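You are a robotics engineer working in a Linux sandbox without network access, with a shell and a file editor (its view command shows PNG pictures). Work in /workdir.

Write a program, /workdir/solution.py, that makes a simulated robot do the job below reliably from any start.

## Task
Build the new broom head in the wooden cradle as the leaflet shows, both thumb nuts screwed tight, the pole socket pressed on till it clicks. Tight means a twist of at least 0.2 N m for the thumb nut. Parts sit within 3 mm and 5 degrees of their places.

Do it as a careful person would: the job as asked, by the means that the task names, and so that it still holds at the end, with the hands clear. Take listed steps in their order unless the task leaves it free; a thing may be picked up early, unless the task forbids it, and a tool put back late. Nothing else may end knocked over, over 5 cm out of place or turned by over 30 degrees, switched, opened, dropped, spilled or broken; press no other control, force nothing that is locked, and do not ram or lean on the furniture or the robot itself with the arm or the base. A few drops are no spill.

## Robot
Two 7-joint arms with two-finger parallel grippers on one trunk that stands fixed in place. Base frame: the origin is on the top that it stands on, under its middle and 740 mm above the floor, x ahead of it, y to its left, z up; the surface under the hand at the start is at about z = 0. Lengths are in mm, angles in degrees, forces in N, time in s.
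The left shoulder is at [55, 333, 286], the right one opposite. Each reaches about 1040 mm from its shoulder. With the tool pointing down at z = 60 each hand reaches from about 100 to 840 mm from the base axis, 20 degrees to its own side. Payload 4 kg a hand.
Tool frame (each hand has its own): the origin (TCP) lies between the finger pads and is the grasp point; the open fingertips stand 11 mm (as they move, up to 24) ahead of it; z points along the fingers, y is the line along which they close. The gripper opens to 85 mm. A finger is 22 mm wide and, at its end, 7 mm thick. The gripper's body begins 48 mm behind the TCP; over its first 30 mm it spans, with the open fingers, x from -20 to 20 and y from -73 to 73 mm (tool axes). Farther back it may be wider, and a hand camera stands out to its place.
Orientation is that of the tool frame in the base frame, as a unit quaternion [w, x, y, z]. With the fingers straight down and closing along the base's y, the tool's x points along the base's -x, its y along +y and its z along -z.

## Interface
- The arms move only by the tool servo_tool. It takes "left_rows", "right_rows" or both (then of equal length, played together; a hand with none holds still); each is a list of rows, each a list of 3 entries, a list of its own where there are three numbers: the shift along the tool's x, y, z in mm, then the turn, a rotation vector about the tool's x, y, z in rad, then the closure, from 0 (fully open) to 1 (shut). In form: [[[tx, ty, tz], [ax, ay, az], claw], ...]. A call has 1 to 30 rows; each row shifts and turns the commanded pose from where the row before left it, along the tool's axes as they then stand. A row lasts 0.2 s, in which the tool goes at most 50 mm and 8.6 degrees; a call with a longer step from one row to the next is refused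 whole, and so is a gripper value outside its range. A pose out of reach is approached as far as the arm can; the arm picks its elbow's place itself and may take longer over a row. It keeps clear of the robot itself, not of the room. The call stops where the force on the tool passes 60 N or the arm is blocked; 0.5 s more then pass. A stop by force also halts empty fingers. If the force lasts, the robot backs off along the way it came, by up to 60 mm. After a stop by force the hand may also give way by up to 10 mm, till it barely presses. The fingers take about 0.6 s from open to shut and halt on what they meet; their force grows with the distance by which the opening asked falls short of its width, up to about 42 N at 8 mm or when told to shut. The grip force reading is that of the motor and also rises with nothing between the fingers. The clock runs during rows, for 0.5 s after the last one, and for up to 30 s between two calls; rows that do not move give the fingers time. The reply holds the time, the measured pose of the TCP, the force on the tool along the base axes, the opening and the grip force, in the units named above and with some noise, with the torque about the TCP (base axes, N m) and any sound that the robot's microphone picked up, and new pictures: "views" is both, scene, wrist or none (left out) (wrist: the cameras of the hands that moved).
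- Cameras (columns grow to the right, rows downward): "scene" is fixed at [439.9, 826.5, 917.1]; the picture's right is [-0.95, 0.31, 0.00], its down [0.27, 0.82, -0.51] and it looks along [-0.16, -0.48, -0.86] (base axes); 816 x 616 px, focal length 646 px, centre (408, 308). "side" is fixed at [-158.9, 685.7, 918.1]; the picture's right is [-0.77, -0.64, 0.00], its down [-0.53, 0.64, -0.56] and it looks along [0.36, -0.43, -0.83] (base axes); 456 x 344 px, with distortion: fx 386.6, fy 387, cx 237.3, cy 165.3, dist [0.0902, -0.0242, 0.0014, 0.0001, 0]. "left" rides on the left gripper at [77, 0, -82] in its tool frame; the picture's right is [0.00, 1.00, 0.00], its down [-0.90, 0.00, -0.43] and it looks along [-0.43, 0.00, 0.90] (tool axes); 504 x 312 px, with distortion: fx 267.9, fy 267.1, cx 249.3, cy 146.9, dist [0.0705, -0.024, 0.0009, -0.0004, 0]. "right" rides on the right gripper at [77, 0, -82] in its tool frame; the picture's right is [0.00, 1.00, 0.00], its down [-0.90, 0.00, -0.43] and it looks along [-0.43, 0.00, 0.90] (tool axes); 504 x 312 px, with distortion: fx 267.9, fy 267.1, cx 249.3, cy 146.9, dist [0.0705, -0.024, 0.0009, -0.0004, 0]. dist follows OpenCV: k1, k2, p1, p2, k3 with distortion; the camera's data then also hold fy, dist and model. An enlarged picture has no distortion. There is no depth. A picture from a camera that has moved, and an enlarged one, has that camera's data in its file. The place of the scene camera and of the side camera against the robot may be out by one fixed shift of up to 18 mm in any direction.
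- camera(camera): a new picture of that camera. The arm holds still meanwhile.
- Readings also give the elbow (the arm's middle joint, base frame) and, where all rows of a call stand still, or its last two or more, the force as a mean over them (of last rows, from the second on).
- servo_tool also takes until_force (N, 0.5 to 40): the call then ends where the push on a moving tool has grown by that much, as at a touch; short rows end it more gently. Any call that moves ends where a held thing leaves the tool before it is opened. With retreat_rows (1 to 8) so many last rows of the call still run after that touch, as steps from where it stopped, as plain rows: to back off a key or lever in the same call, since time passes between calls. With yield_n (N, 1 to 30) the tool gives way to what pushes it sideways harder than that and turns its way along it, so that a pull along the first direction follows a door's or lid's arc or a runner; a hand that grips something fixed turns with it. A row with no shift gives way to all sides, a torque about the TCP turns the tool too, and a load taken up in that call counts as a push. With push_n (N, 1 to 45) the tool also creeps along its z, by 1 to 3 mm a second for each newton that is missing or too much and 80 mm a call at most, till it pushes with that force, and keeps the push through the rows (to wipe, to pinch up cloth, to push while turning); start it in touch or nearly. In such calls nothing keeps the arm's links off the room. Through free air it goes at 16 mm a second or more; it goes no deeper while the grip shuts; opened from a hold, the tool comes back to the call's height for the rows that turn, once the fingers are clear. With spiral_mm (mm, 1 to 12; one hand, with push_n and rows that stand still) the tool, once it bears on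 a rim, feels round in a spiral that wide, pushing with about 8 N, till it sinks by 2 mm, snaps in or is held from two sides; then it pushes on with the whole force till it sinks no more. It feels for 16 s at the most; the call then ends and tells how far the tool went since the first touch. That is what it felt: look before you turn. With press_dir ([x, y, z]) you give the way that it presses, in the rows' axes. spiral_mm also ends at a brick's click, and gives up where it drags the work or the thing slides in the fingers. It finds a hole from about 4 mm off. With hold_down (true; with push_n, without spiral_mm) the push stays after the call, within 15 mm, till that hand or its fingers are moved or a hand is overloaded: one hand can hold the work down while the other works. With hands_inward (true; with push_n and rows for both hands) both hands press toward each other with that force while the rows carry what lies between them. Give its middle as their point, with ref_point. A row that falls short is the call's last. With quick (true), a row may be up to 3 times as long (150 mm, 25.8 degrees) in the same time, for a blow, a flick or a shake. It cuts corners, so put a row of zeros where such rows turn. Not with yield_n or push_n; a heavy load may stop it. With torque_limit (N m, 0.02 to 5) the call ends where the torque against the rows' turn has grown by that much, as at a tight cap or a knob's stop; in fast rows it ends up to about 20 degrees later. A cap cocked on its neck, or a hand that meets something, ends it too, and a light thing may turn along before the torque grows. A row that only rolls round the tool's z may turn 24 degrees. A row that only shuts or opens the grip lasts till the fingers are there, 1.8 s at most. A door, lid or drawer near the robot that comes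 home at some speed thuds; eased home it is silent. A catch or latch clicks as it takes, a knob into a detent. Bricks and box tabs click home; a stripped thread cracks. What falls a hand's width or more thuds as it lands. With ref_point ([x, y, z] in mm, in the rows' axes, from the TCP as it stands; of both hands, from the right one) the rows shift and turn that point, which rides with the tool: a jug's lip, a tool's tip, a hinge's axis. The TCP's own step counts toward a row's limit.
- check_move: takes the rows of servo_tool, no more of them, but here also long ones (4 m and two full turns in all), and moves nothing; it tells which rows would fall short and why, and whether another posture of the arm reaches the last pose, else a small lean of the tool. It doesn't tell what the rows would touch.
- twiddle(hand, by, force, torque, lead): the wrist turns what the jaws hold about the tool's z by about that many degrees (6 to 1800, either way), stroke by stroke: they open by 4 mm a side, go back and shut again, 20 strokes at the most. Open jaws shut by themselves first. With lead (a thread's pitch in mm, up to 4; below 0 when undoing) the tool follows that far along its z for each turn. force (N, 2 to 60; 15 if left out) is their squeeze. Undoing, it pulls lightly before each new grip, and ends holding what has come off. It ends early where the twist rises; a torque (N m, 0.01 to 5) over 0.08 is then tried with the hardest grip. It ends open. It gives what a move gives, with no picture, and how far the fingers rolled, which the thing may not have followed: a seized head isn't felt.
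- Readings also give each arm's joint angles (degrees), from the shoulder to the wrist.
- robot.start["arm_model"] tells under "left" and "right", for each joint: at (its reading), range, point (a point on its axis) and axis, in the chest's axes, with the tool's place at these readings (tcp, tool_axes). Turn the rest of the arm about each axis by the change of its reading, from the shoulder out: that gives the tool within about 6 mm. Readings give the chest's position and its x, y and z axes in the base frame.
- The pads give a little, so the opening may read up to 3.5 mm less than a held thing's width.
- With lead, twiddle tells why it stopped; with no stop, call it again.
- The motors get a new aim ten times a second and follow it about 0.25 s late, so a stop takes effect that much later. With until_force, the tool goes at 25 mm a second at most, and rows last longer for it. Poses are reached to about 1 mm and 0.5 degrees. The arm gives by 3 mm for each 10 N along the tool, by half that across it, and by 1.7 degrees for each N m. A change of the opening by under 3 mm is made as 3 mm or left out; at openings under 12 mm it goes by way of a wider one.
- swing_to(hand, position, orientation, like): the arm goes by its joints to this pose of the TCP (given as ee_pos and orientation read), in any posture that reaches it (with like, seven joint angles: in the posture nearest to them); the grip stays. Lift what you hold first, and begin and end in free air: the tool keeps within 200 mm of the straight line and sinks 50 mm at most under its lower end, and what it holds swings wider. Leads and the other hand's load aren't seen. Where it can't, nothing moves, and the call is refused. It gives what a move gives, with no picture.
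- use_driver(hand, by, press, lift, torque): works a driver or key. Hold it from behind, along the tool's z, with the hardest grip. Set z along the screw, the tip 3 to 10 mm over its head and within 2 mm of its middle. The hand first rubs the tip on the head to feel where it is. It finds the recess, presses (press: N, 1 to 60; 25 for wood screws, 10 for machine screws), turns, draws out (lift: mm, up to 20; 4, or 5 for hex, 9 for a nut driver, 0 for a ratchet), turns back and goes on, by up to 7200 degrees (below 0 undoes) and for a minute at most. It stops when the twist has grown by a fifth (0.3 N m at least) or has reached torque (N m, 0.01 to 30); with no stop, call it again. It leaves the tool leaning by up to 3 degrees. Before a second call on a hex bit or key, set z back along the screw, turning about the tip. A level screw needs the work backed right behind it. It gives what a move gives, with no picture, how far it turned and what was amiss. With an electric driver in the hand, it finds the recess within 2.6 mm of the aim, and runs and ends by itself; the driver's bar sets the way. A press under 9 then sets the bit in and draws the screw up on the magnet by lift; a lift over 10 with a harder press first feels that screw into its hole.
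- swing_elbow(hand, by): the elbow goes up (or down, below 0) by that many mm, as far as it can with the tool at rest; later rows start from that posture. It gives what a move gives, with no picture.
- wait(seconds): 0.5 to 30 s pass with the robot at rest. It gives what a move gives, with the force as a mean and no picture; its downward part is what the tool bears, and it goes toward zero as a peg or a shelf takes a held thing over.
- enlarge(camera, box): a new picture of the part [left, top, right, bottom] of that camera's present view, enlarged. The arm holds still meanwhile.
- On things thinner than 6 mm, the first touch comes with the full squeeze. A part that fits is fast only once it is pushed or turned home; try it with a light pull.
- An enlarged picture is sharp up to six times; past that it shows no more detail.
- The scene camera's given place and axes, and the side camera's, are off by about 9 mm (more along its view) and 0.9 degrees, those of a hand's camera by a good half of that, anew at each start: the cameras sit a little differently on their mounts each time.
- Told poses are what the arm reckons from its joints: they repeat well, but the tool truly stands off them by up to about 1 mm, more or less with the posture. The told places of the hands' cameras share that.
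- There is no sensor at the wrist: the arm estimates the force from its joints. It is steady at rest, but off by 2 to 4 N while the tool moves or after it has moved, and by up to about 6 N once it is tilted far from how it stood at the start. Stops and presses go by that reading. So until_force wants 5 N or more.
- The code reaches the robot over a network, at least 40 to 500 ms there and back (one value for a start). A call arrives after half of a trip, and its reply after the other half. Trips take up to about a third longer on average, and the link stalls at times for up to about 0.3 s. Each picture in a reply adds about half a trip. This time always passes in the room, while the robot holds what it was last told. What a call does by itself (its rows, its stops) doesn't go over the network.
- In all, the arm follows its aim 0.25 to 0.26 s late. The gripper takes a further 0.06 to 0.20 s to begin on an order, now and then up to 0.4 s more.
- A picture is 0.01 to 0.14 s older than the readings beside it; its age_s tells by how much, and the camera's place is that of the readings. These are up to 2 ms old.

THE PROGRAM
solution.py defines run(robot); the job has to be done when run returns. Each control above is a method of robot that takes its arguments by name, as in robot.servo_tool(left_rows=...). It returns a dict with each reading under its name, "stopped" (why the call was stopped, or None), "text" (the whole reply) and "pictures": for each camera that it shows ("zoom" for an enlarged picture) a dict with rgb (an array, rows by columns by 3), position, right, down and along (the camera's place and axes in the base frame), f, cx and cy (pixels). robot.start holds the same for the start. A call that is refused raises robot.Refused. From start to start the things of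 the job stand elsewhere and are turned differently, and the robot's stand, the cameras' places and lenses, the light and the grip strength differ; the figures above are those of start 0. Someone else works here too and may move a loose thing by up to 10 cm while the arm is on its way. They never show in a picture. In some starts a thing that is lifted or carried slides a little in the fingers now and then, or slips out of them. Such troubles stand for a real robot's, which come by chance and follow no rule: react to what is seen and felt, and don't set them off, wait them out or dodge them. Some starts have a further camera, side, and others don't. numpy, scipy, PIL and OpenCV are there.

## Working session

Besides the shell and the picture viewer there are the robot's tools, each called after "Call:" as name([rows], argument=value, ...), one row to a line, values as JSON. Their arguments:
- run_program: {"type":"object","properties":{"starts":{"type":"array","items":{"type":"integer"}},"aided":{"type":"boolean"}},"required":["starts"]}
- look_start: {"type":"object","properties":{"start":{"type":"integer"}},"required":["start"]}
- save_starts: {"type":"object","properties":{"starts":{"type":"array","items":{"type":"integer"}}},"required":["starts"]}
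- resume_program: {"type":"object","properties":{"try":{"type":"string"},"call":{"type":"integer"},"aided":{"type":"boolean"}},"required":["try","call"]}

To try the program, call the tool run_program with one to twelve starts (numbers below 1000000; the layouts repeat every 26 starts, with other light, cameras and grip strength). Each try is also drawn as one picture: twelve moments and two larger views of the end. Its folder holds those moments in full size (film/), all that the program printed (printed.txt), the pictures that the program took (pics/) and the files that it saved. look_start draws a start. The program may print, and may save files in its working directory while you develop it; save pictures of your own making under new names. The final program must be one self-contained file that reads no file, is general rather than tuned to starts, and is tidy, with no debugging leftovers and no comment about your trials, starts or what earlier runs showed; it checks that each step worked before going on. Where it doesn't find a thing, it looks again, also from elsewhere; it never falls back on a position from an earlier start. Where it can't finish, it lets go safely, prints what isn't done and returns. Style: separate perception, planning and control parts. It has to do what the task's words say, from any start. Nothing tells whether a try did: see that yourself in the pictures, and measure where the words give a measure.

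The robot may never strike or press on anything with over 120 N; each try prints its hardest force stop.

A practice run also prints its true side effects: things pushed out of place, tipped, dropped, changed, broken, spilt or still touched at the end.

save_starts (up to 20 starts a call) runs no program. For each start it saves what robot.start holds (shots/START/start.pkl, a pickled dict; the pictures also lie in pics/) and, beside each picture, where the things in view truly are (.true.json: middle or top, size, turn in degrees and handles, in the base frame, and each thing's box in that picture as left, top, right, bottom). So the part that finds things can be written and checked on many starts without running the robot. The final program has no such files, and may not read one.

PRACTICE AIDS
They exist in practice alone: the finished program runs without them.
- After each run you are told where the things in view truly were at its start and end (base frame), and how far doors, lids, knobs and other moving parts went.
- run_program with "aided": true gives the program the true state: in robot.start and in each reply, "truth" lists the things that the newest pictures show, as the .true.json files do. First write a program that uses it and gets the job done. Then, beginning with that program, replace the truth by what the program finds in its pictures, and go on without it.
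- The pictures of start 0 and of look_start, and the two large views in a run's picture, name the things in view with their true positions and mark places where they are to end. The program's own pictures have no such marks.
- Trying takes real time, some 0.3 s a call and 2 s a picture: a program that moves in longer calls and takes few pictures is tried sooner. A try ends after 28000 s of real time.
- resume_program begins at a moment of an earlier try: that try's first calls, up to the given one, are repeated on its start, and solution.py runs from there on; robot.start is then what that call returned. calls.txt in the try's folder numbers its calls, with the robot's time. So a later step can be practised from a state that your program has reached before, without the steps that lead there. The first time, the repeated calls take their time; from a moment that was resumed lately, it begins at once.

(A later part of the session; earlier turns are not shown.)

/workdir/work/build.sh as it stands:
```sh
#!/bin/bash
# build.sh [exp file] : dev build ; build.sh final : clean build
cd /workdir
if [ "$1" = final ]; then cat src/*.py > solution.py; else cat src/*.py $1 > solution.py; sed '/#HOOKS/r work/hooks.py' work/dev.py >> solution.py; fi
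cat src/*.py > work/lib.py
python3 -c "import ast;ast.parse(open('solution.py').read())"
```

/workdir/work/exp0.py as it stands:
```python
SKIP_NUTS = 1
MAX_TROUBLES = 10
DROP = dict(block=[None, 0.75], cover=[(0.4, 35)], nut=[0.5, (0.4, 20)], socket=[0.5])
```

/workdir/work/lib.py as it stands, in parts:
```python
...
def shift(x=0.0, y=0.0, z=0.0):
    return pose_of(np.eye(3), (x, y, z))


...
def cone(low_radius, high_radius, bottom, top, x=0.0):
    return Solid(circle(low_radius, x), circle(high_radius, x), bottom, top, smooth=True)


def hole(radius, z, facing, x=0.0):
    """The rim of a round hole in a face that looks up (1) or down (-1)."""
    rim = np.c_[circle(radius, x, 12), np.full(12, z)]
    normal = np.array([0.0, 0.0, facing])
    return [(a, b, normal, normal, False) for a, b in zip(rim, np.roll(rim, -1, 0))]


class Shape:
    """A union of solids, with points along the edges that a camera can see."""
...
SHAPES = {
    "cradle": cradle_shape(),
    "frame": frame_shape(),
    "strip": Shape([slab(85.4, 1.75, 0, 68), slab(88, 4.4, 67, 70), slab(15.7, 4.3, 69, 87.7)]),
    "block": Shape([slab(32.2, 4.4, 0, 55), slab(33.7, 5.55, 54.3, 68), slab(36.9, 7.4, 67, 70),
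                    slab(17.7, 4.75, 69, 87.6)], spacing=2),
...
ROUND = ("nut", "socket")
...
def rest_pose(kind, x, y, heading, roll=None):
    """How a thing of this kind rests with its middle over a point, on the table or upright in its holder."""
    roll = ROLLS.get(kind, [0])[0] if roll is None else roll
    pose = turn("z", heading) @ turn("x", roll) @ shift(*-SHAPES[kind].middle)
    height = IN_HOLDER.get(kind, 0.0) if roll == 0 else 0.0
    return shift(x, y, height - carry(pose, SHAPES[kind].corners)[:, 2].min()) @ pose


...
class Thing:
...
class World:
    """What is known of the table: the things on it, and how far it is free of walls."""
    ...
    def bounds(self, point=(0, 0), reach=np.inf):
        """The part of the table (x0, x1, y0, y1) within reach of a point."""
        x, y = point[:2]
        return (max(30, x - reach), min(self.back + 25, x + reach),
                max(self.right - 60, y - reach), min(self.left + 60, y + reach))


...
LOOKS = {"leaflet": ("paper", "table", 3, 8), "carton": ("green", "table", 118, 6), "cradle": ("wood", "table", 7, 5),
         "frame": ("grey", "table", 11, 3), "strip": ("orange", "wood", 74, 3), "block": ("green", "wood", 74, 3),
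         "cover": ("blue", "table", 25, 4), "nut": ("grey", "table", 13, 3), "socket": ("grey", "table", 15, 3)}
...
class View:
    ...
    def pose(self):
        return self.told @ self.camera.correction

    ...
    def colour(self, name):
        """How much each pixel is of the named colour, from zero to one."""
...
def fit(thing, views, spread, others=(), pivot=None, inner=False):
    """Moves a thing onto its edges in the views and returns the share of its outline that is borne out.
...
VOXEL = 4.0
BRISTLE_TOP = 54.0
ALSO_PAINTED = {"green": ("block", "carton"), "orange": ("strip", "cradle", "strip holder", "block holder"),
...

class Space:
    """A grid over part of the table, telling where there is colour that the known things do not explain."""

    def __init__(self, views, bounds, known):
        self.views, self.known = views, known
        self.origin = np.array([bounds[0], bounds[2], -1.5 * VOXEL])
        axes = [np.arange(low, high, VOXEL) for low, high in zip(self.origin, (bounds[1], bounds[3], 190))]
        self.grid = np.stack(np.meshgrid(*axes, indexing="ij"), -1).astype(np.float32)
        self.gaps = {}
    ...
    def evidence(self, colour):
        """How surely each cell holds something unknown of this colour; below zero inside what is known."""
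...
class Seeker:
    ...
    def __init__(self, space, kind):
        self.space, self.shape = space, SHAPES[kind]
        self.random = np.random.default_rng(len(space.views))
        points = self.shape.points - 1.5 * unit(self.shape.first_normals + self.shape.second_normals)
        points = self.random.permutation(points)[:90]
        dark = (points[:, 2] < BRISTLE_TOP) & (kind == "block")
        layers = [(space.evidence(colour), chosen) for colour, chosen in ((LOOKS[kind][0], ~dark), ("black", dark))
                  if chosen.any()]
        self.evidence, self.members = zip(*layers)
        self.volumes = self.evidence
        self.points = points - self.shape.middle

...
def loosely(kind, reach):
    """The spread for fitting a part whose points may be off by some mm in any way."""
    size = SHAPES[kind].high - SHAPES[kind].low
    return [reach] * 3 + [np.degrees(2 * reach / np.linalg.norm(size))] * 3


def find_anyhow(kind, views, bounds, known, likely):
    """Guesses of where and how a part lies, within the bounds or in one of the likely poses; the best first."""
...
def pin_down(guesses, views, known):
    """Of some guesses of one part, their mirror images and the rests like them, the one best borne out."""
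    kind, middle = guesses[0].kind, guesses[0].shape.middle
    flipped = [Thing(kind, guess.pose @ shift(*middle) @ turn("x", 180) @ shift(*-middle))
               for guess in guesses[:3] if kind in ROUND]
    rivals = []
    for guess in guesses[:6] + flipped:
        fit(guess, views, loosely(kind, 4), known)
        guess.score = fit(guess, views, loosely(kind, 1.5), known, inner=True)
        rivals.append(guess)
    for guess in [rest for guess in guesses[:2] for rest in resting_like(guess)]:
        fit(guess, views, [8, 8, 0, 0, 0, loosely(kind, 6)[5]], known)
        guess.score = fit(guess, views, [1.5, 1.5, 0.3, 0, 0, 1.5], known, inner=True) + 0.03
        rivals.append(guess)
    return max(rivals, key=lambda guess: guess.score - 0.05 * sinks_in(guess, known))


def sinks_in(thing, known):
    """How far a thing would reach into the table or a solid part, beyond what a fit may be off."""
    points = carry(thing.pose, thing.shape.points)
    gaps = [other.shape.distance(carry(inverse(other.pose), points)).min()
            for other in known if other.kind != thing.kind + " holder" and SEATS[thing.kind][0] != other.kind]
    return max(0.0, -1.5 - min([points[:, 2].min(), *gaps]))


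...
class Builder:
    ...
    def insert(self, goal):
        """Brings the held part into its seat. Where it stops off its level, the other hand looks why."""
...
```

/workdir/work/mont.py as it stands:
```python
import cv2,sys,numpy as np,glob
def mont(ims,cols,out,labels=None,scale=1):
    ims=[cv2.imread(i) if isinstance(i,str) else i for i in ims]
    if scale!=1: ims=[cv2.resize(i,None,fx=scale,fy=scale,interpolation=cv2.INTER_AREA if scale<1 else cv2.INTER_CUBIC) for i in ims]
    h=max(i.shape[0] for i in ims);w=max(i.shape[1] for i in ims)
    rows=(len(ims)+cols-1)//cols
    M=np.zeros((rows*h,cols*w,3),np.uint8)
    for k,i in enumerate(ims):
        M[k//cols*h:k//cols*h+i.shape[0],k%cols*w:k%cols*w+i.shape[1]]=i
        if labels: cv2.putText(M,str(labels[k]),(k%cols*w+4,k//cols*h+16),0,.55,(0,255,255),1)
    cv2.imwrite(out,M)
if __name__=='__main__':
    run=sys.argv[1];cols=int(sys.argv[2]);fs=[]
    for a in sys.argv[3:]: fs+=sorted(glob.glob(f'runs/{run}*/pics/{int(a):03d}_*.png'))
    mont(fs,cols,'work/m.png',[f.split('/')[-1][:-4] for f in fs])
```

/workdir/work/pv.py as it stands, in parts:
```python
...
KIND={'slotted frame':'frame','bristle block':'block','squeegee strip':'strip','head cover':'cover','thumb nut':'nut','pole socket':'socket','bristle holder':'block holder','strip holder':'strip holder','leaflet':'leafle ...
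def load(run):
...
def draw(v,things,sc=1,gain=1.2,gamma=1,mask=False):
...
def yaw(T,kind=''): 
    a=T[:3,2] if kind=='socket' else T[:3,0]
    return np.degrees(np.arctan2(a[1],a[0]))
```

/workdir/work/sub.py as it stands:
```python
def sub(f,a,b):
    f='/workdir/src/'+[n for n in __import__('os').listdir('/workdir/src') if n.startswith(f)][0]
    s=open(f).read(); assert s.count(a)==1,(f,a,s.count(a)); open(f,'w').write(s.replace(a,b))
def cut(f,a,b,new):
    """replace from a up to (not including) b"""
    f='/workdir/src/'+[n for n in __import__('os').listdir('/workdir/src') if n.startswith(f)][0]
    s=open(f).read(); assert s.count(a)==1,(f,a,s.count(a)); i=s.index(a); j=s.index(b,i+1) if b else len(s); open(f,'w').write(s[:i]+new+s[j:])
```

```bash
cd /workdir; python3 work/nn.py 020_start10 | cut -c1-2500 | head -60
```

```text
== 020_start10
 ts[15]
 ts[45]
 in.81e1.2 in.81e1.3 pick[55]l0 td0.4 ex.83e0.5 True h 0.0 r197
 in.82e1.1 in.81e1.3 pick[79]l0 li.68e1.0 td0.9 ex.85e0.9 True h 0.0 r251
 in.88e0.8 in.90e0.5 pick[108]l0 li.80e0.9 td12.4 ~ td0.5 ex.80e1.1 True h 0.0 r328
 in.79e0.6 in.83e0.3 pick[139]l15 {[141]    283s/358 servo l [333.8, 240.9, 289.0] w 84.8 j7 18.7 F[-0.2, 1.0, 0.1] M[-0.1, 0.0, 0.13]   heard: thud} {[142] DROPPED at [333.8 240.9 289. ]} [142]bring TROUBLE the part slipped out of the fingers letgo ex.87e0.6 {[165] make_sure [450.3 157.8  38.7] -> 0.69 [457.3 152.9   5.5] TRUE-EST [0.7 1.1 0.5] tilt 87/87} {[165] find_fallen block True} {[165] plan other hand left 17.6 w35.4 3s} in.76e0.9 in.79e0.9 pick[177]l15 li.77e0.6 td12.6 ~ td0.4 ex.89e0.7 True h 0.0 r502
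 {[195] plan other hand left 16.7 w35.4 3s} in.87e0.9 in.88e0.6 pick[207]l0 li.84e1.1 td12. ~ td0.3 ex.78e0.9 True h 0.0 r621
 {[226] plan other hand left 17.6 w35.4 3s} in.75e1.3 in.71e1.7 [235]pick TROUBLE the fingers met something on their way to the block letgo ex.88e0.9 {[260] make_sure [458.3 153.4   5.2] -> 0.68 [457.7 153.3   6.4] TRUE-EST [ 0.3  0.7 -0.4] tilt 87/87} {[260] find_fallen block True} {[260] plan other hand left 17.7 w35.4 3s} in.74e0.9 in.70e0.9 pick[272]l0 {[273]    530s/740 swing l [393.7, 159.2, 325.6] w 0.0 j7 -90.4 F[-1.5, -1.4, 1.9] M[0.48, -0.15, 0.15]  stopped (left hand): the held thing left the tool; the commanded pose is now the measured one heard: thud, thud} [273]hand_over TROUBLE the part slipped out of the fingers letgo ex.66e1.2 {[300] make_sure [ 321.  -102.1    9.1] -> 0.72 [328.3 -97.5   6.8] TRUE-EST [-0.3  0.5 -0.8] tilt 87/87} {[300] find_fallen block True} {[300] plan other hand left 2.4 w67.4 2s} in.72e0.8 in.68e0.8 pick[315]l0 {[316]    620s/865 swing l [367.6, -22.7, 103.2] w 16.3 j7 23.5 F[0.1, 0.7, 0.5] M[-0.02, -0.14, 0.0]  stopped (left hand): the held thing left the tool; the commanded pose is now the measured one} [316]hand_over TROUBLE the part slipped out of the fingers letgo ex.84e0.7 {[343] make_sure [372.4 -31.5   2.9] -> 0.69 [368.4 -32.    6.4] TRUE-EST [-0.4  1.  -0.4] tilt 87/87} {[343] find_fallen block True} {[343] plan other hand left 2.4 w67.4 2s} in.77e0.4 in.70e0.4 pick[358]l0 wa.76e1.9 {[376] hand_over right w 10.0 t 739} li.84e1.6 td67.1 ~ td66.6 wa.73e1.1 li.84e1.0 td12.4 ~ td0.3 ex.67e1.1 True h 0.0 r1172
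 in.76e0.3 in.77e0.6 pick[424]l0 {[428] DROPPED at [243.1  20.6 180.8]} letgo ex.87e1.5 {[452] make_sure [128.2  -2.4  40.3] -> 0.62 [166.1 -27.   29. ] TRUE-EST [-14.1  19.   -1. ] tilt 90/90} {[452] find_fallen cover True} {[452] plan other hand left 2.8 w25.9 3s} in.63E[-13.9,19.8,-1.0] in.59E[-15.0,21.0,-1.0] pick[465]l0 wa.57E[24.5,-2.5,-2.5] {[483] hand_over right w 55.9 t 964} li.00e1.0 td26.1 ~ td14.4 ~ td14. wa.58E[-1.5,25.7,0.4] li.00e1.0 td15. ~ td9.9 ~ td8.9 wa.56E[-1.0,24.6,2.3] li.00e1.1 td16. ~ td10. ~ td9.5 wa.60E[-0.8,22.1,1.3] [537]bring TROUBLE the cover did not go into its place td102.6 letgo ex.46e1.1 {[564] make_sure [274.4 230.7 113.7] -> 0.82 [273.1 230.4 113.6] TRUE-EST [-0.1  0.6  0.4] tilt 28/28} {[564] find_fallen cover True} {[564] plan seat right 6.1 w56 0s} in.84e1.3 in.78e0.6 pick[577]r31 li.00e1.1 td3.9 ~ td-2. ex.75e0.6 True h 0.0 r1927
 in.73e0.4 in.71e0.4 pick[608]r0 {[610]    1213s/1965 servo r [377.8, 61.7, 152.4] w 85.2 j7 -95.6 F[0.8, -1.1, 0.9] M[0.3, 0.06, 0.12]   heard: thud} {[611] DROPPED at [377.8  61.7 152.4]} letgo ex.73e0.5 {[634] make_sure [248.2 -56.7   7.2] -> 0.55 [247.9 -56.2   7.5] TRUE-EST [0.1 0.2 0.5] tilt 180/0} {[634] find_fallen nut True} {[634] plan seat right 0.4 w26.8 1s} in.67e1.1 in.62e1.9 pick[646]r0 {[648]    1273s/2046 swing r [302.1, 84.6, 193.3] w 0.0 j7 -94.2 F[0.1, -0.1, -0.6] M[0.34, 0.21, -0.09]  stopped (right hand): the held thing left the tool; the commanded pose is now the measured one} letgo ex.73 {[675] make_sure [324.6  19.5   8.8] -> 0.57 [324.9  19.6   7.1]} {[675] find_fallen nut True} {[675] plan seat right 0.4 w26.8 1s} in.70 in.66 pick[690]r0 li.82e0.6 td4.7 ~ td-0.5 ex.63E[-2.1,1.5,2.3] True h 2.0 r2189
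 in.70e0.3 in.67e0.5 pick[722]l0 {[724]    1406s/2230 servo l [429.1, 8.8, 220.8] w 85.2 j7 46.5 F[-0.4, -2.1, 0.0] M[0.32, -0.22, 0.12]   heard: thud} {[725] DROPPED at [429.1   8.8 220.8]} letgo ex.70e0.6 {[746] make_sure [ 695.7 -191.   130.8] -> None} {[752] make_sure [ 686.3 -139.1  138.9] -> None} {[787] make_sure [445.2 914.3  12.1] -> None} {[790] make_sure [239.2 915.   15.8] -> None} {[794] make_sure [495.9 911.2  13.5] -> None} {[794] find_fallen nut False} [794]bring TROUBLE no nut was found that a hand can take letgo ex.70e0.4 ts[808]missing ['nut'] cr0.43 le0.24 ca0.30 st0.00 bl0.00 fr0.82 st0.85 bl0.80 bl0.89 bl0.78 bl0.67 co0.70 nu0.63 so0.54 ts[834]missing ['nut'] cr0.43 le0.24 ca0.30 st0.00 bl0.00 fr0.82 st0.85 bl0.80 bl0.89 bl0.78 bl0.67 co0.70 nu0.63 so0.54 {[847] make_sure [ 695.2 -160.1  132.8] -> None} {[881] make_sure [443.2 917.1   9.7] -> None} {[892] make_sure [ 597.1 -335.8   96. ] -> None} {[899] make_sure [237.1 912.6  16.3] -> None} {[899] find_fallen nut False}
```

View /workdir/runs/020_start10/film.png

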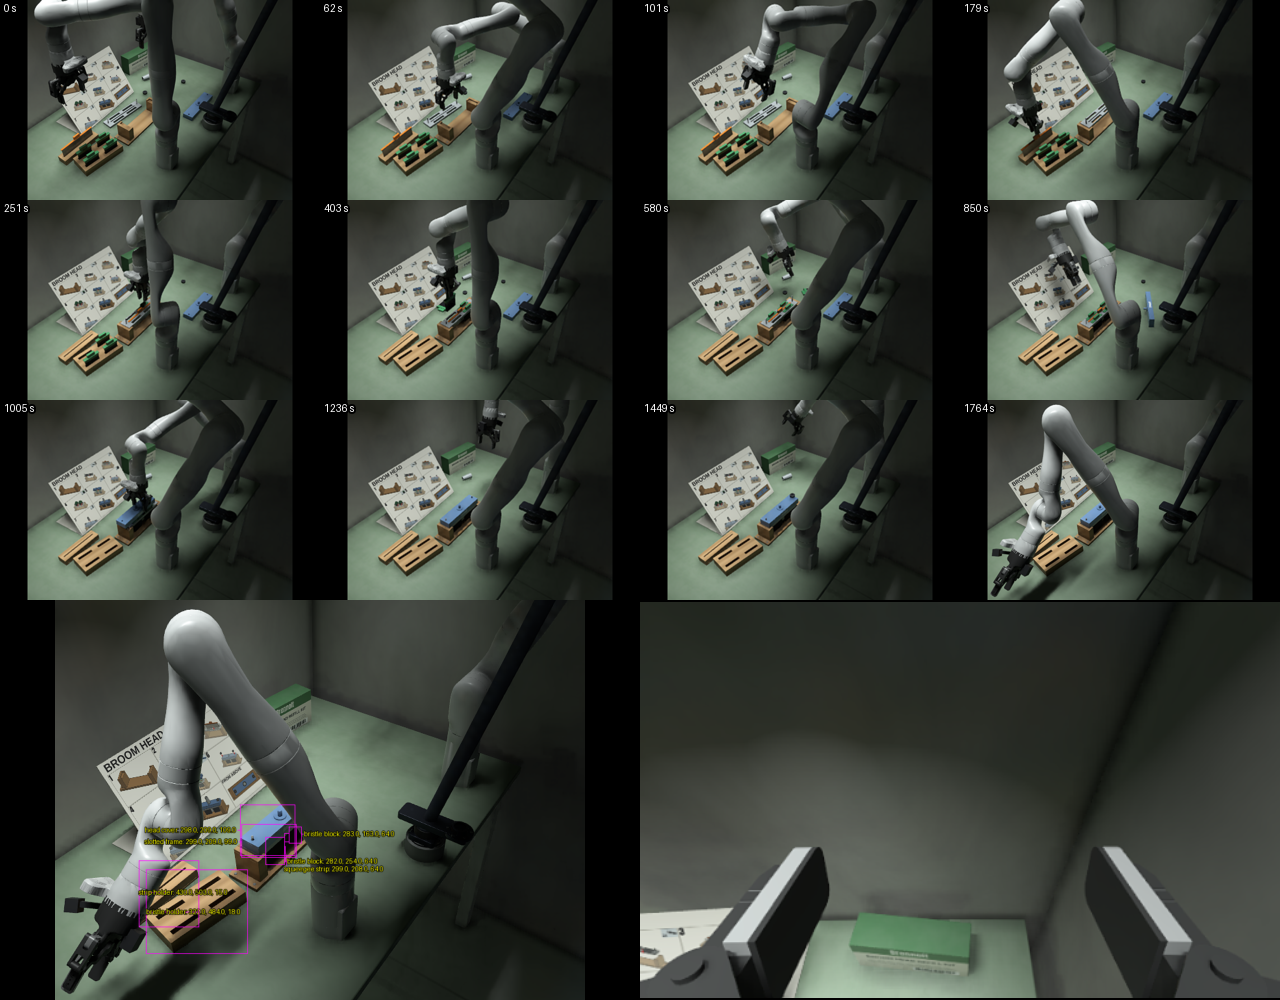

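```bash
cd /workdir; cat work/st.py work/pv.py work/tf.py; sed -n 425,470p runs/020_start10/calls.txt | cut -c1-100
```

```text
from pv import *
def state(run,i):
    L,S=pickle.load(open(f'/workdir/runs/{run}/log.pkl','rb'));st=L[0][2];R=dict(st)
    for n,k,o in L[:i+1]: R.update(o)
    s=S[i+1] if i+1 in S else S[i];w=World(st);w.left,w.right,w.back,w.floor=s['room']
    for k,p,se in s['things']: w.things.append(Thing(k,p));w.things[-1].seated=se
    return L,R,w,Planner(st,w)
import sys,pickle,glob,time,json
sys.path.insert(0,'/workdir/work')
from lib import *
import lib
from mont import mont
np.set_printoptions(precision=2,suppress=True,linewidth=170)
KIND={'slotted frame':'frame','bristle block':'block','squeegee strip':'strip','head cover':'cover','thumb nut':'nut','pole socket':'socket','bristle holder':'block holder','strip holder':'strip holder','leaflet':'leaflet','refill carton':'carton'}
def load(run):
    L=pickle.load(open(glob.glob(f'/workdir/runs/{run}/log.pkl')[0],'rb'));L,S=L if isinstance(L,tuple) else (L,{});st=L[0][2]
    world=World(st);pl=Planner(st,world);cams={h:Camera() for h in HANDS};R=dict(st);views=[];truth={}
    for i,(n,k,o) in enumerate(L):
        R.update(o)
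        for t in o.get('truth',[]): truth.setdefault((t['name'],tuple(t['centre'])),t)
        for c,p in o.get('pictures',{}).items():
            h=k['camera'] if c=='zoom' else c
            if h not in HANDS: continue
            tool=pose_of(Rotation.from_quat(np.roll(R[h+'_orientation'],-1)).as_matrix(),R[h+'_ee_pos'])
            if c!='zoom': cams[h].learn_cast(p['rgb'])
            oh=other_hand(h)
            v=View(p,cams[h],tool,R[h+'_gripper_width'],np.r_[MAST_BALLS,pl.body(h,R[h+'_joint angles'])[:15],pl.body(oh,R[oh+'_joint angles'])]*[1,1,1,.9]);v.i=i;v.hand=h;v.rgb=p['rgb'];v.zoom=c=='zoom';v.w=R[h+'_gripper_width'];v.truth=o.get('truth',[]);views.append(v)
            if S.get(i):
                v.things=[]
                for kk,pp,se in S[i]['things']: v.things.append(Thing(kk,pp));v.things[-1].seated=se
                cams[h].correction=S[max(S)]['cams'][h][0]
    return L,views,[t for t in truth.values() if t['name'] in KIND]
def draw(v,things,sc=1,gain=1.2,gamma=1,mask=False):
    im=255*(v.rgb[...,::-1]/255.*gain).clip(0,1)**gamma
    if mask: im[...,2]=np.where(v.mask()>.5,im[...,2],im[...,2]*.5+90)
    im=cv2.resize(im.astype(np.uint8),None,fx=sc,fy=sc,interpolation=cv2.INTER_CUBIC)
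    for t in things:
        e=Edges(v,t,[o for o in things if o is not t],0)
        if not len(e.points): continue
        off,w=e.nearest(np.zeros(len(e.points)),1.)
        for a,b in zip(e.pixels,w): 
            x,y=int(a[0]*sc),int(a[1]*sc);im[y:y+1+(sc>1),x:x+1+(sc>1)]=(0,255,255) if b>.4 else(0,0,255)
    return im
def yaw(T,kind=''): 
    a=T[:3,2] if kind=='socket' else T[:3,0]
    return np.degrees(np.arctan2(a[1],a[0]))
"""offline test of the finder: tf.py RUN first last kind"""
from st import *
run,a,b,kind=sys.argv[1],int(sys.argv[2]),int(sys.argv[3]),sys.argv[4]
L,views,_=load(run);vs=[v for v in views if a<=v.i<=b and not v.zoom]
things=vs[0].things
lost=[t for t in things if t.kind==kind and not t.seated and t.middle[2]>70]
known=[t for t in things if t not in lost]
c=np.mean([v.eye for v in vs],0)
for x in {(tuple(x['centre']),x['yaw'],x['tilt']) for v in vs for x in v.truth if KIND.get(x['name'])==kind}: print('true',x)
t0=time.time();G=find_anyhow(kind,vs,(30,560,c[1]-300,c[1]+300),known);print(time.time()-t0)
for g in G[:10]: print(round(g.score,2),g.middle,'yaw %.0f tilt %.0f'%(yaw(g.pose,kind),np.degrees(np.arccos(g.pose[2,2]))))
mont([draw(v,[G[0]],2) for v in vs[:3]],3,'/workdir/work/m.png',None,.6)
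425 834.8 s swing_to
426 837.2 s swing_to
427 838.5 s servo_tool
428 840.1 s servo_tool
429 843.1 s swing_to
430 845.1 s swing_to
431 847.0 s swing_to
432 847.1 s camera
433 847.4 s enlarge
434 850.5 s swing_to
435 850.6 s camera
436 853.2 s swing_to
437 853.3 s camera
438 857.1 s swing_to
439 857.2 s camera
440 862.4 s swing_to
441 862.5 s camera
442 873.9 s swing_to
443 875.9 s swing_to
444 878.8 s swing_to
445 878.9 s camera
446 879.1 s enlarge
447 882.1 s swing_to
448 882.2 s camera
449 882.4 s enlarge
450 889.1 s swing_to
451 889.3 s camera
452 889.5 s enlarge
453 903.6 s swing_to
454 907.8 s swing_to
455 910.2 s swing_to
456 912.6 s swing_to
457 912.8 s camera
458 914.3 s servo_tool
459 914.5 s camera
460 915.9 s servo_tool
461 916.9 s servo_tool
462 918.8 s servo_tool
463 920.0 s servo_tool
464 921.5 s servo_tool
465 922.3 s servo_tool
466 926.4 s swing_to
467 931.0 s swing_to
468 934.2 s swing_to
469 934.4 s camera
470 934.6 s enlarge
```

```bash
cd /workdir/work; cat > ms2.py <<'E'
"""offline make_sure: ms2.py RUN first last kind"""
from st import *
run,a,b,kind=sys.argv[1],int(sys.argv[2]),int(sys.argv[3]),sys.argv[4]
L,views,_=load(run);vs=[v for v in views if a<=v.i<=b]
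zs=[v for j,v in enumerate(vs) if v.zoom or j+1==len(vs) or not vs[j+1].zoom]
known=zs[0].things
T=[x for v in vs for x in v.truth if KIND.get(x['name'])==kind]
for x in {(tuple(x['centre']),x['yaw'],x['tilt']) for x in T}: print('true',x)
mid=np.array(eval(sys.argv[5]),float); g=Thing(kind,shift(*mid)); reach=np.linalg.norm(g.shape.high-g.shape.low)/2+35
w=World(L[0][2]); w.left,w.right,w.back=900,-900,700
t0=time.time();G=find_anyhow(kind,zs,w.bounds(mid,reach),known,[]);print(time.time()-t0)
for g in G[:6]: print(round(g.score,2),g.middle,'yaw %.0f tilt %.0f'%(yaw(g.pose,kind),np.degrees(np.arccos(g.pose[2,2]))))
t=pin_down(G,zs,known); print('pin',t.score,t.middle,time.time()-t0)
mont([draw(v,[t],2) for v in zs[:3]],3,'/workdir/work/m.png',None,.5)
E
python3 ms2.py 020_start10 445 452 cover 128,-2,40
```

```text
true ((152.0, -8.0, 28.0), 126.0, 90)
4.410069465637207
0.22 [172.97 -31.84  50.48] yaw 132 tilt 57
0.18 [139.51  -2.3   54.3 ] yaw -63 tilt 130
0.17 [166.54 -31.72  54.13] yaw 136 tilt 86
0.17 [207.32 -85.71  46.16] yaw 138 tilt 52
0.16 [150.95 -34.47  47.57] yaw 117 tilt 112
0.16 [156.61 -44.45  50.48] yaw 118 tilt 106
pin 0.5863132346761185 [169.48 -31.77  29.01] 7.304137468338013
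```

View /workdir/work/m.png

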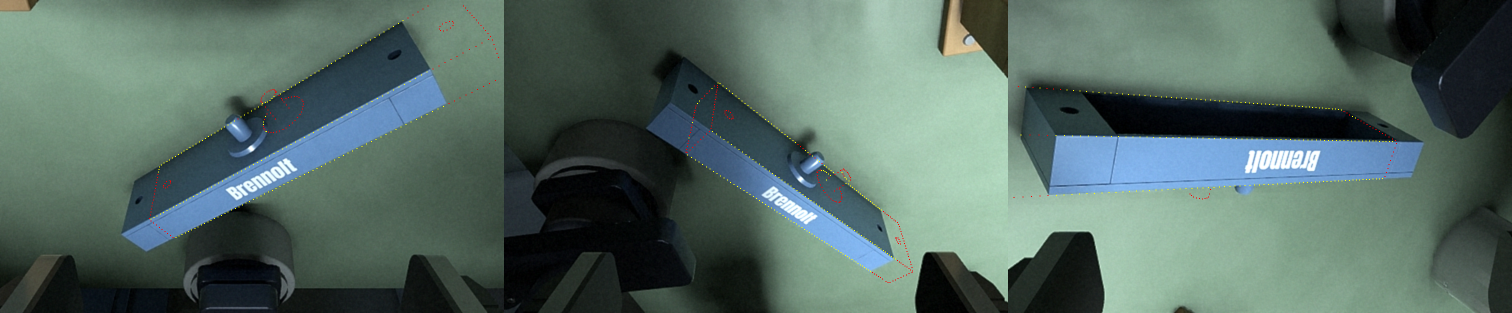

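```bash
cd /workdir; cat > /tmp/e.py <<'E'
import sys; sys.path.insert(0,'/workdir/work')
from sub import *
sub('25','''    return max(rivals, key=lambda guess: guess.score - 0.05 * sinks_in(guess, known))
''','''
    def merit(guess):
        return guess.score - 0.05 * sinks_in(guess, known)

    best = max(rivals, key=merit)
    for share in () if kind in ROUND else (-0.4, -0.27, -0.13, 0.13, 0.27, 0.4):
        guess = Thing(kind, best.pose @ shift(share * best.shape.high[0]))
        fit(guess, views, [10, 1, 1, 0.5, 0.5, 0.5], known, guess.pose @ shift(*middle))
        guess.score = fit(guess, views, loosely(kind, 1), known, inner=True)
        rivals.append(guess)
    return max(rivals, key=merit)
''')
sub('25','''"""Of some guesses of one part, their mirror images and the rests like them, the one best borne out."""''','''"""The pose best borne out among some guesses of one part: as they are, mirrored, at rest or slid along."""''')
E
python3 /tmp/e.py; work/build.sh work/exp0.py; cd work; python3 ms2.py 020_start10 445 452 cover 128,-2,40; grep -n "make_sure" ../runs/019_start9/notes.txt | head -12
```

```text
true ((152.0, -8.0, 28.0), 126.0, 90)
3.7525393962860107
0.22 [172.97 -31.84  50.48] yaw 132 tilt 57
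0.18 [139.51  -2.3   54.3 ] yaw -63 tilt 130
0.17 [166.54 -31.72  54.13] yaw 136 tilt 86
0.17 [207.32 -85.71  46.16] yaw 138 tilt 52
0.16 [150.95 -34.47  47.57] yaw 117 tilt 112
0.16 [156.61 -44.45  50.48] yaw 118 tilt 106
pin 0.8043660802021315 [152.45  -8.39  29.04] 7.01978325843811
11:[72] make_sure [350.9 152.6  24.3] -> 0.74 [351.1 152.3  24.3] TRUE-EST [-0.1 -0.3 -1.3] tilt 130/130
32:[154] make_sure [366.9 250.  139. ] -> None
33:[163] make_sure [313.7 298.7 122.4] -> None
34:[172] make_sure [335.8 281.7  76.7] -> None
35:[210] make_sure [326.3 276.9 106.4] -> None
36:[219] make_sure [391.5 265.8  89.4] -> None
37:[228] make_sure [357.7 313.6  89.7] -> 0.82 [373.9 313.   58.3] TRUE-EST [ 0.1 -1.  -0.3] tilt 78/78
64:[333] make_sure [262.5 472.9  44.3] -> 0.75 [262.3 472.7  43.5] TRUE-EST [ 0.7 -0.7  0.5] tilt 0/1
98:[423] make_sure [466.   44.3  28.3] -> 0.65 [469.7  48.9   6.1] TRUE-EST [-0.7 -0.9 -0.1] tilt 87/87
123:[466] make_sure [470.   49.4   5.9] -> 0.65 [469.9  49.5   6.5] TRUE-EST [ 0.1 -1.5 -0.5] tilt 87/87
148:[507] make_sure [471.   48.9   5.9] -> 0.67 [470.4  48.6   6.4] TRUE-EST [ 0.6 -0.6 -0.4] tilt 87/87
173:[551] make_sure [471.   49.3   5.9] -> 0.67 [470.7  48.8   6.7] TRUE-EST [ 0.3 -0.8 -0.7] tilt 87/87
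```

```bash
cd /workdir/work; sed -n 135,156p ../runs/019_start9/calls.txt | tr '\n' ';' ; python3 ms2.py 019_start9 145 154 strip 367,250,139; cp m.png m1.png; python3 ms2.py 019_start9 164 172 strip 336,282,77
```

```text
135 306.8 s camera;136 307.0 s enlarge;137 309.7 s swing_to;138 309.8 s camera;139 310.0 s enlarge;140 312.9 s swing_to;141 313.0 s camera;142 316.2 s swing_to;143 316.4 s camera;144 319.8 s swing_to;145 319.9 s camera;146 325.6 s swing_to;147 325.7 s camera;148 325.9 s enlarge;149 329.1 s swing_to;150 329.2 s camera;151 329.4 s enlarge;152 332.8 s swing_to;153 332.9 s camera;154 333.1 s enlarge;155 338.6 s swing_to;156 338.8 s camera;true ((374.0, 312.0, 58.0), 156.0, 78)
3.5180130004882812
0.14 [390.7  260.79  64.91] yaw -24 tilt 138
0.09 [345.42 291.81  89.05] yaw 85 tilt 100
0.09 [341.85 285.65  76.32] yaw -89 tilt 98
0.08 [394.59 286.05  73.51] yaw -95 tilt 86
0.08 [334.92 277.4   81.16] yaw -88 tilt 106
0.08 [348.23 272.7   95.53] yaw 87 tilt 114
pin 0.44311024272511434 [369.56 270.15  80.6 ] 5.77871298789978
true ((374.0, 312.0, 58.0), 156.0, 78)
2.414980888366699
0.23 [328.26 106.09  55.  ] yaw -85 tilt 44
0.23 [334.28  53.87  62.16] yaw 85 tilt 83
0.22 [333.16  91.93  91.36] yaw -87 tilt 130
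0.22 [352.49  52.06  53.56] yaw 91 tilt 7
0.21 [326.52  73.23  82.96] yaw -91 tilt 123
0.21 [324.27  44.4   79.17] yaw 91 tilt 101
pin 0.491458025202119 [333.01  92.04  91.1 ] 3.3136751651763916
```

View /workdir/work/m1.png

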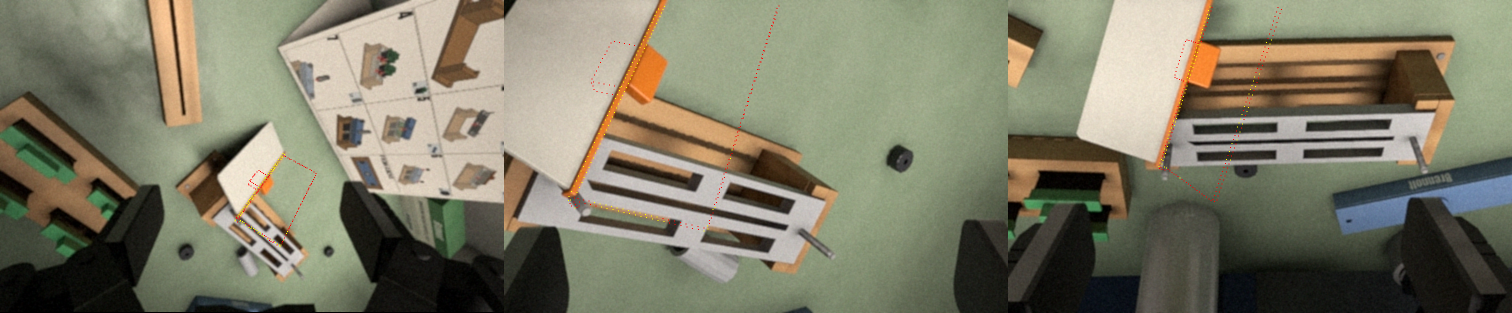

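```bash
cd /workdir/work; cat > /tmp/c.py <<'E'
import sys; sys.path.insert(0,'/workdir/work')
from st import *
L,views,_=load('019_start9');vs=[v for v in views if 140<=v.i<=154 and not v.zoom][:4]
ims=[]
for v in vs:
    ims+= [v.rgb[...,::-1].copy(), cv2.cvtColor((v.colour('paper')*255).astype(np.uint8),cv2.COLOR_GRAY2BGR), cv2.cvtColor((v.colour('orange')*255).astype(np.uint8),cv2.COLOR_GRAY2BGR)]
mont(ims,3,'/workdir/work/m.png',None,.8)
E
python3 /tmp/c.py
```

```text
(no output)
```

View /workdir/work/m.png

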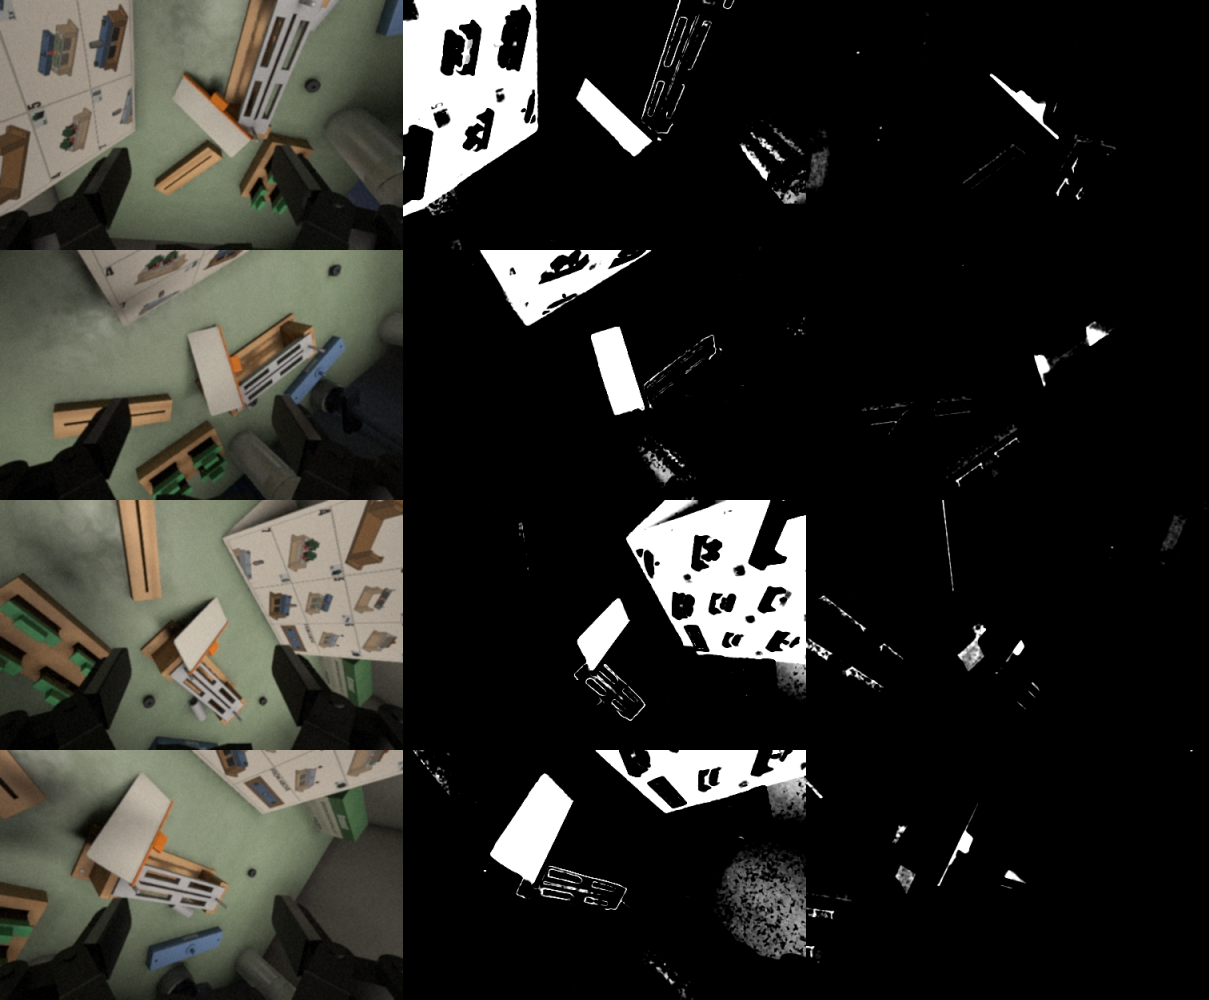

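```bash
cd /workdir; cat > /tmp/e.py <<'E'
import sys; sys.path.insert(0,'/workdir/work')
from sub import *
cut('25','BRISTLE_TOP = 54.0','class Space:','''# The colours of the two-coloured parts, each between two heights on the part; the more telling one first.
PAINTS = {"block": [("green", 54, 90), ("black", 0, 54)], "strip": [("paper", 0, 66), ("orange", 66, 90)]}
ALSO_PAINTED = {"green": ("block", "carton"), "orange": ("strip", "cradle", "strip holder", "block holder"),
                "blue": ("cover",), "grey": ("frame", "nut", "socket", "block"), "paper": ("leaflet", "carton"),
                "black": ("block", "nut", "strip holder", "block holder")}


''')
cut('25','        dark = (points[:, 2] < BRISTLE_TOP)','        self.volumes = self.evidence','''        paints = PAINTS.get(kind, [(LOOKS[kind][0], -np.inf, np.inf)])
        self.evidence = [space.evidence(colour) for colour, _, _ in paints]
        self.members = [(low < points[:, 2]) & (points[:, 2] < high) for _, low, high in paints]
''')
E
python3 /tmp/e.py; work/build.sh work/exp0.py; cd work; python3 ms2.py 019_start9 145 154 strip 367,250,139; python3 ms2.py 019_start9 141 145 strip 367,250,139; python3 ms2.py 019_start9 220 228 strip 357,313,89
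```

```text
true ((374.0, 312.0, 58.0), 156.0, 78)
3.9753952026367188
0.39 [374.94 312.61  57.07] yaw 156 tilt 78
0.32 [383.5  308.84  50.73] yaw 156 tilt 78
0.2 [371.06 308.16  67.88] yaw -17 tilt 82
0.15 [370.48 299.88  54.08] yaw -13 tilt 91
0.14 [357.89 304.89  79.85] yaw -17 tilt 87
0.13 [371.66 300.26  60.32] yaw 145 tilt 58
pin 0.7922718908837657 [373.47 313.29  58.23] 6.119051933288574
true ((374.0, 312.0, 58.0), 156.0, 78)
3.350583553314209
0.29 [368.48 315.37  62.25] yaw -24 tilt 79
0.28 [376.1  309.51  61.77] yaw 159 tilt 80
0.21 [346.02 321.61  72.62] yaw -20 tilt 80
0.21 [372.6  300.67  61.88] yaw 160 tilt 95
0.18 [370.85 305.41  65.61] yaw -17 tilt 89
0.17 [349.76 316.68  82.19] yaw -16 tilt 85
pin 0.7565867398661164 [373.44 313.2   58.24] 4.889076471328735
true ((374.0, 312.0, 58.0), 156.0, 78)
3.9747278690338135
0.35 [374.03 312.11  58.99] yaw -23 tilt 79
0.32 [382.31 309.22  51.96] yaw 156 tilt 78
0.28 [349.77 323.64  76.18] yaw -24 tilt 78
0.27 [374.2  309.96  60.76] yaw 154 tilt 77
0.19 [372.09 308.32  56.23] yaw -17 tilt 85
0.15 [345.86 317.06  67.6 ] yaw -18 tilt 77
pin 0.821369887463291 [373.93 312.98  58.27] 6.003368139266968
```

```bash
cd /workdir/work; python3 ms2.py 020_start10 626 634 nut 248,-56,7; cp m.png m1.png; python3 ms2.py 020_start10 667 675 nut 324,19,7; cp m.png m2.png; python3 - <<'E'
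import sys; sys.path.insert(0,'/workdir/work')
from st import *
L,views,_=load('020_start10')
ims=[cv2.resize((255*(v.rgb[...,::-1]/255.)**.6).astype(np.uint8),None,fx=1,fy=1) for v in views if v.zoom and (626<=v.i<=634 or 667<=v.i<=675)]
mont(ims,3,'/workdir/work/m.png',None,1)
for i in (634,640,675,684,700,710): print(i,[(x['centre'],x['tilt']) for x in L[i][2].get('truth',[]) if x['name']=='thumb nut'])
E
```

```text
true ((315.0, -231.0, 8.0), 34.0, 0)
true ((248.0, -56.0, 8.0), -153.0, 180)
1.489978313446045
0.19 [249.62 -58.56   9.5 ] yaw 13 tilt 48
0.19 [247.69 -53.03  10.87] yaw -135 tilt 45
0.19 [247.64 -60.29   9.62] yaw -114 tilt 50
0.18 [246.18 -51.16  10.88] yaw 10 tilt 58
0.18 [246.4  -51.49  11.46] yaw -125 tilt 51
0.18 [245.26 -50.26  11.43] yaw -99 tilt 22
pin 0.548544206062562 [247.93 -56.2    7.47] 2.8343710899353027
1.250359058380127
0.23 [330.61  21.01   8.39] yaw -17 tilt 36
0.23 [324.66  16.32   9.3 ] yaw 161 tilt 122
0.23 [323.65  20.54   7.47] yaw -85 tilt 40
0.22 [321.62  17.04   9.81] yaw 142 tilt 51
0.21 [327.22  17.71   7.55] yaw -34 tilt 27
0.2 [322.42  15.6    9.01] yaw -10 tilt 43
pin 0.564360860654802 [324.9   19.73   7.29] 2.639437675476074
634 [([315.0, -231.0, 8.0], 0), ([248.0, -56.0, 8.0], 180)]
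640 [([315.0, -231.0, 8.0], 0), ([248.0, -56.0, 8.0], 180)]
675 []
684 []
700 [([315.0, -231.0, 8.0], 0), ([299.0, 107.0, 126.0], 180)]
710 [([315.0, -231.0, 8.0], 0), ([299.0, 107.0, 126.0], 180)]
```

View /workdir/work/m.png

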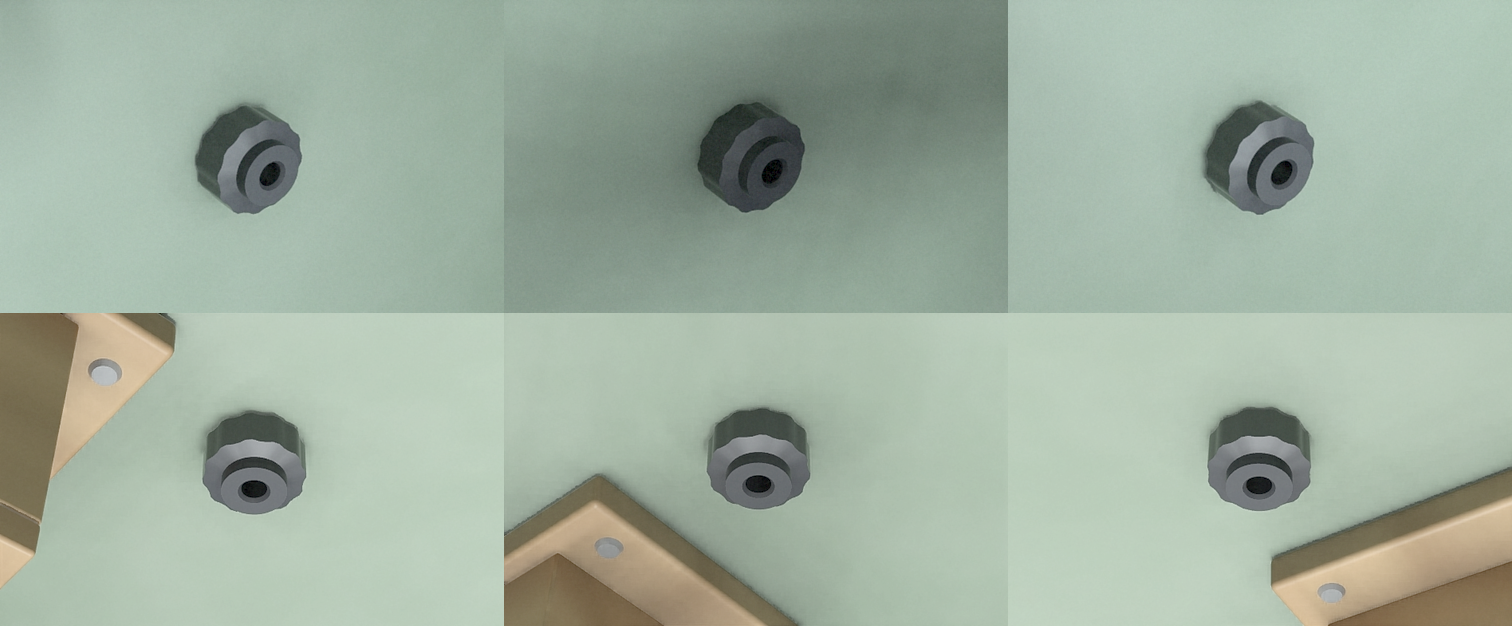

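```bash
cd /workdir/work; cat > nutfit.py <<'E'
from st import *
L,views,_=load('020_start10')
sets=[([v for v in views if v.zoom and a<=v.i<=b],p) for a,b,p in ((626,634,(248,-56)),(667,675,(324.9,19.6)))]
def shape(rb,hb,z1,R,H,rh):
    return Shape([cone(R,R,z1,H),cone(rb,R,hb,z1+.01),cone(rb,rb,0,hb+.5)],hole(rh,H,1)+hole(rh,0,-1),spacing=2)
def score(p,roll=180):
    lib.SHAPES['nut']=shape(*p); s=0; T=[]
    for vs,xy in sets:
        t=Thing('nut',rest_pose('nut',*xy,0,roll)); fit(t,vs,[2,2,1,0,0,0]); s+=fit(t,vs,[.5,.5,.5,0,0,0],inner=True); T.append(t)
    return s/2,T
p=np.array([8,3.5,5,13.3,16,3.3]); best=score(p)[0]
for step in (.8,.4,.2):
    for rep in range(2):
        for i in (0,1,2,3,5):
            for d in (-step,step):
                q=p.copy(); q[i]+=d
                if q[2]<=q[1]+.1: continue
                s=score(q)[0]
                if s>best: best,p=s,q
    print(p,best)
s,T=score(p); print([t.middle for t in T], 'upright',score(p,0)[0])
s,T=score(p)
ims=[draw(v,[t],2,gamma=.6)[150:480,330:680] for (vs,_),t in zip(sets,T) for v in vs]
up=[v for v in views if v.zoom and 590<v.i<720 and not 626<=v.i<=690]
print([v.i for v in up])
ims+=[cv2.resize((255*(v.rgb[...,::-1]/255.)**.6).astype(np.uint8),None,fx=2,fy=2)[150:480,330:680] for v in up[:6]]
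mont(ims,4,'/workdir/work/m.png',None,1)
E
python3 nutfit.py
```

```text
[ 8.8  1.9  5.  13.3 16.   3.3] 0.7949641600366171
[ 8.8  1.9  5.  13.3 16.   4.1] 0.8281701374009633
[ 8.6  1.7  5.  13.3 16.   4.1] 0.8329024509697172
[array([247.92, -56.29,   8.15]), array([324.86,  19.74,   7.84])] upright 0.41895214034456263
[592, 596, 599, 602, 614, 618, 703, 707, 713, 716]
```

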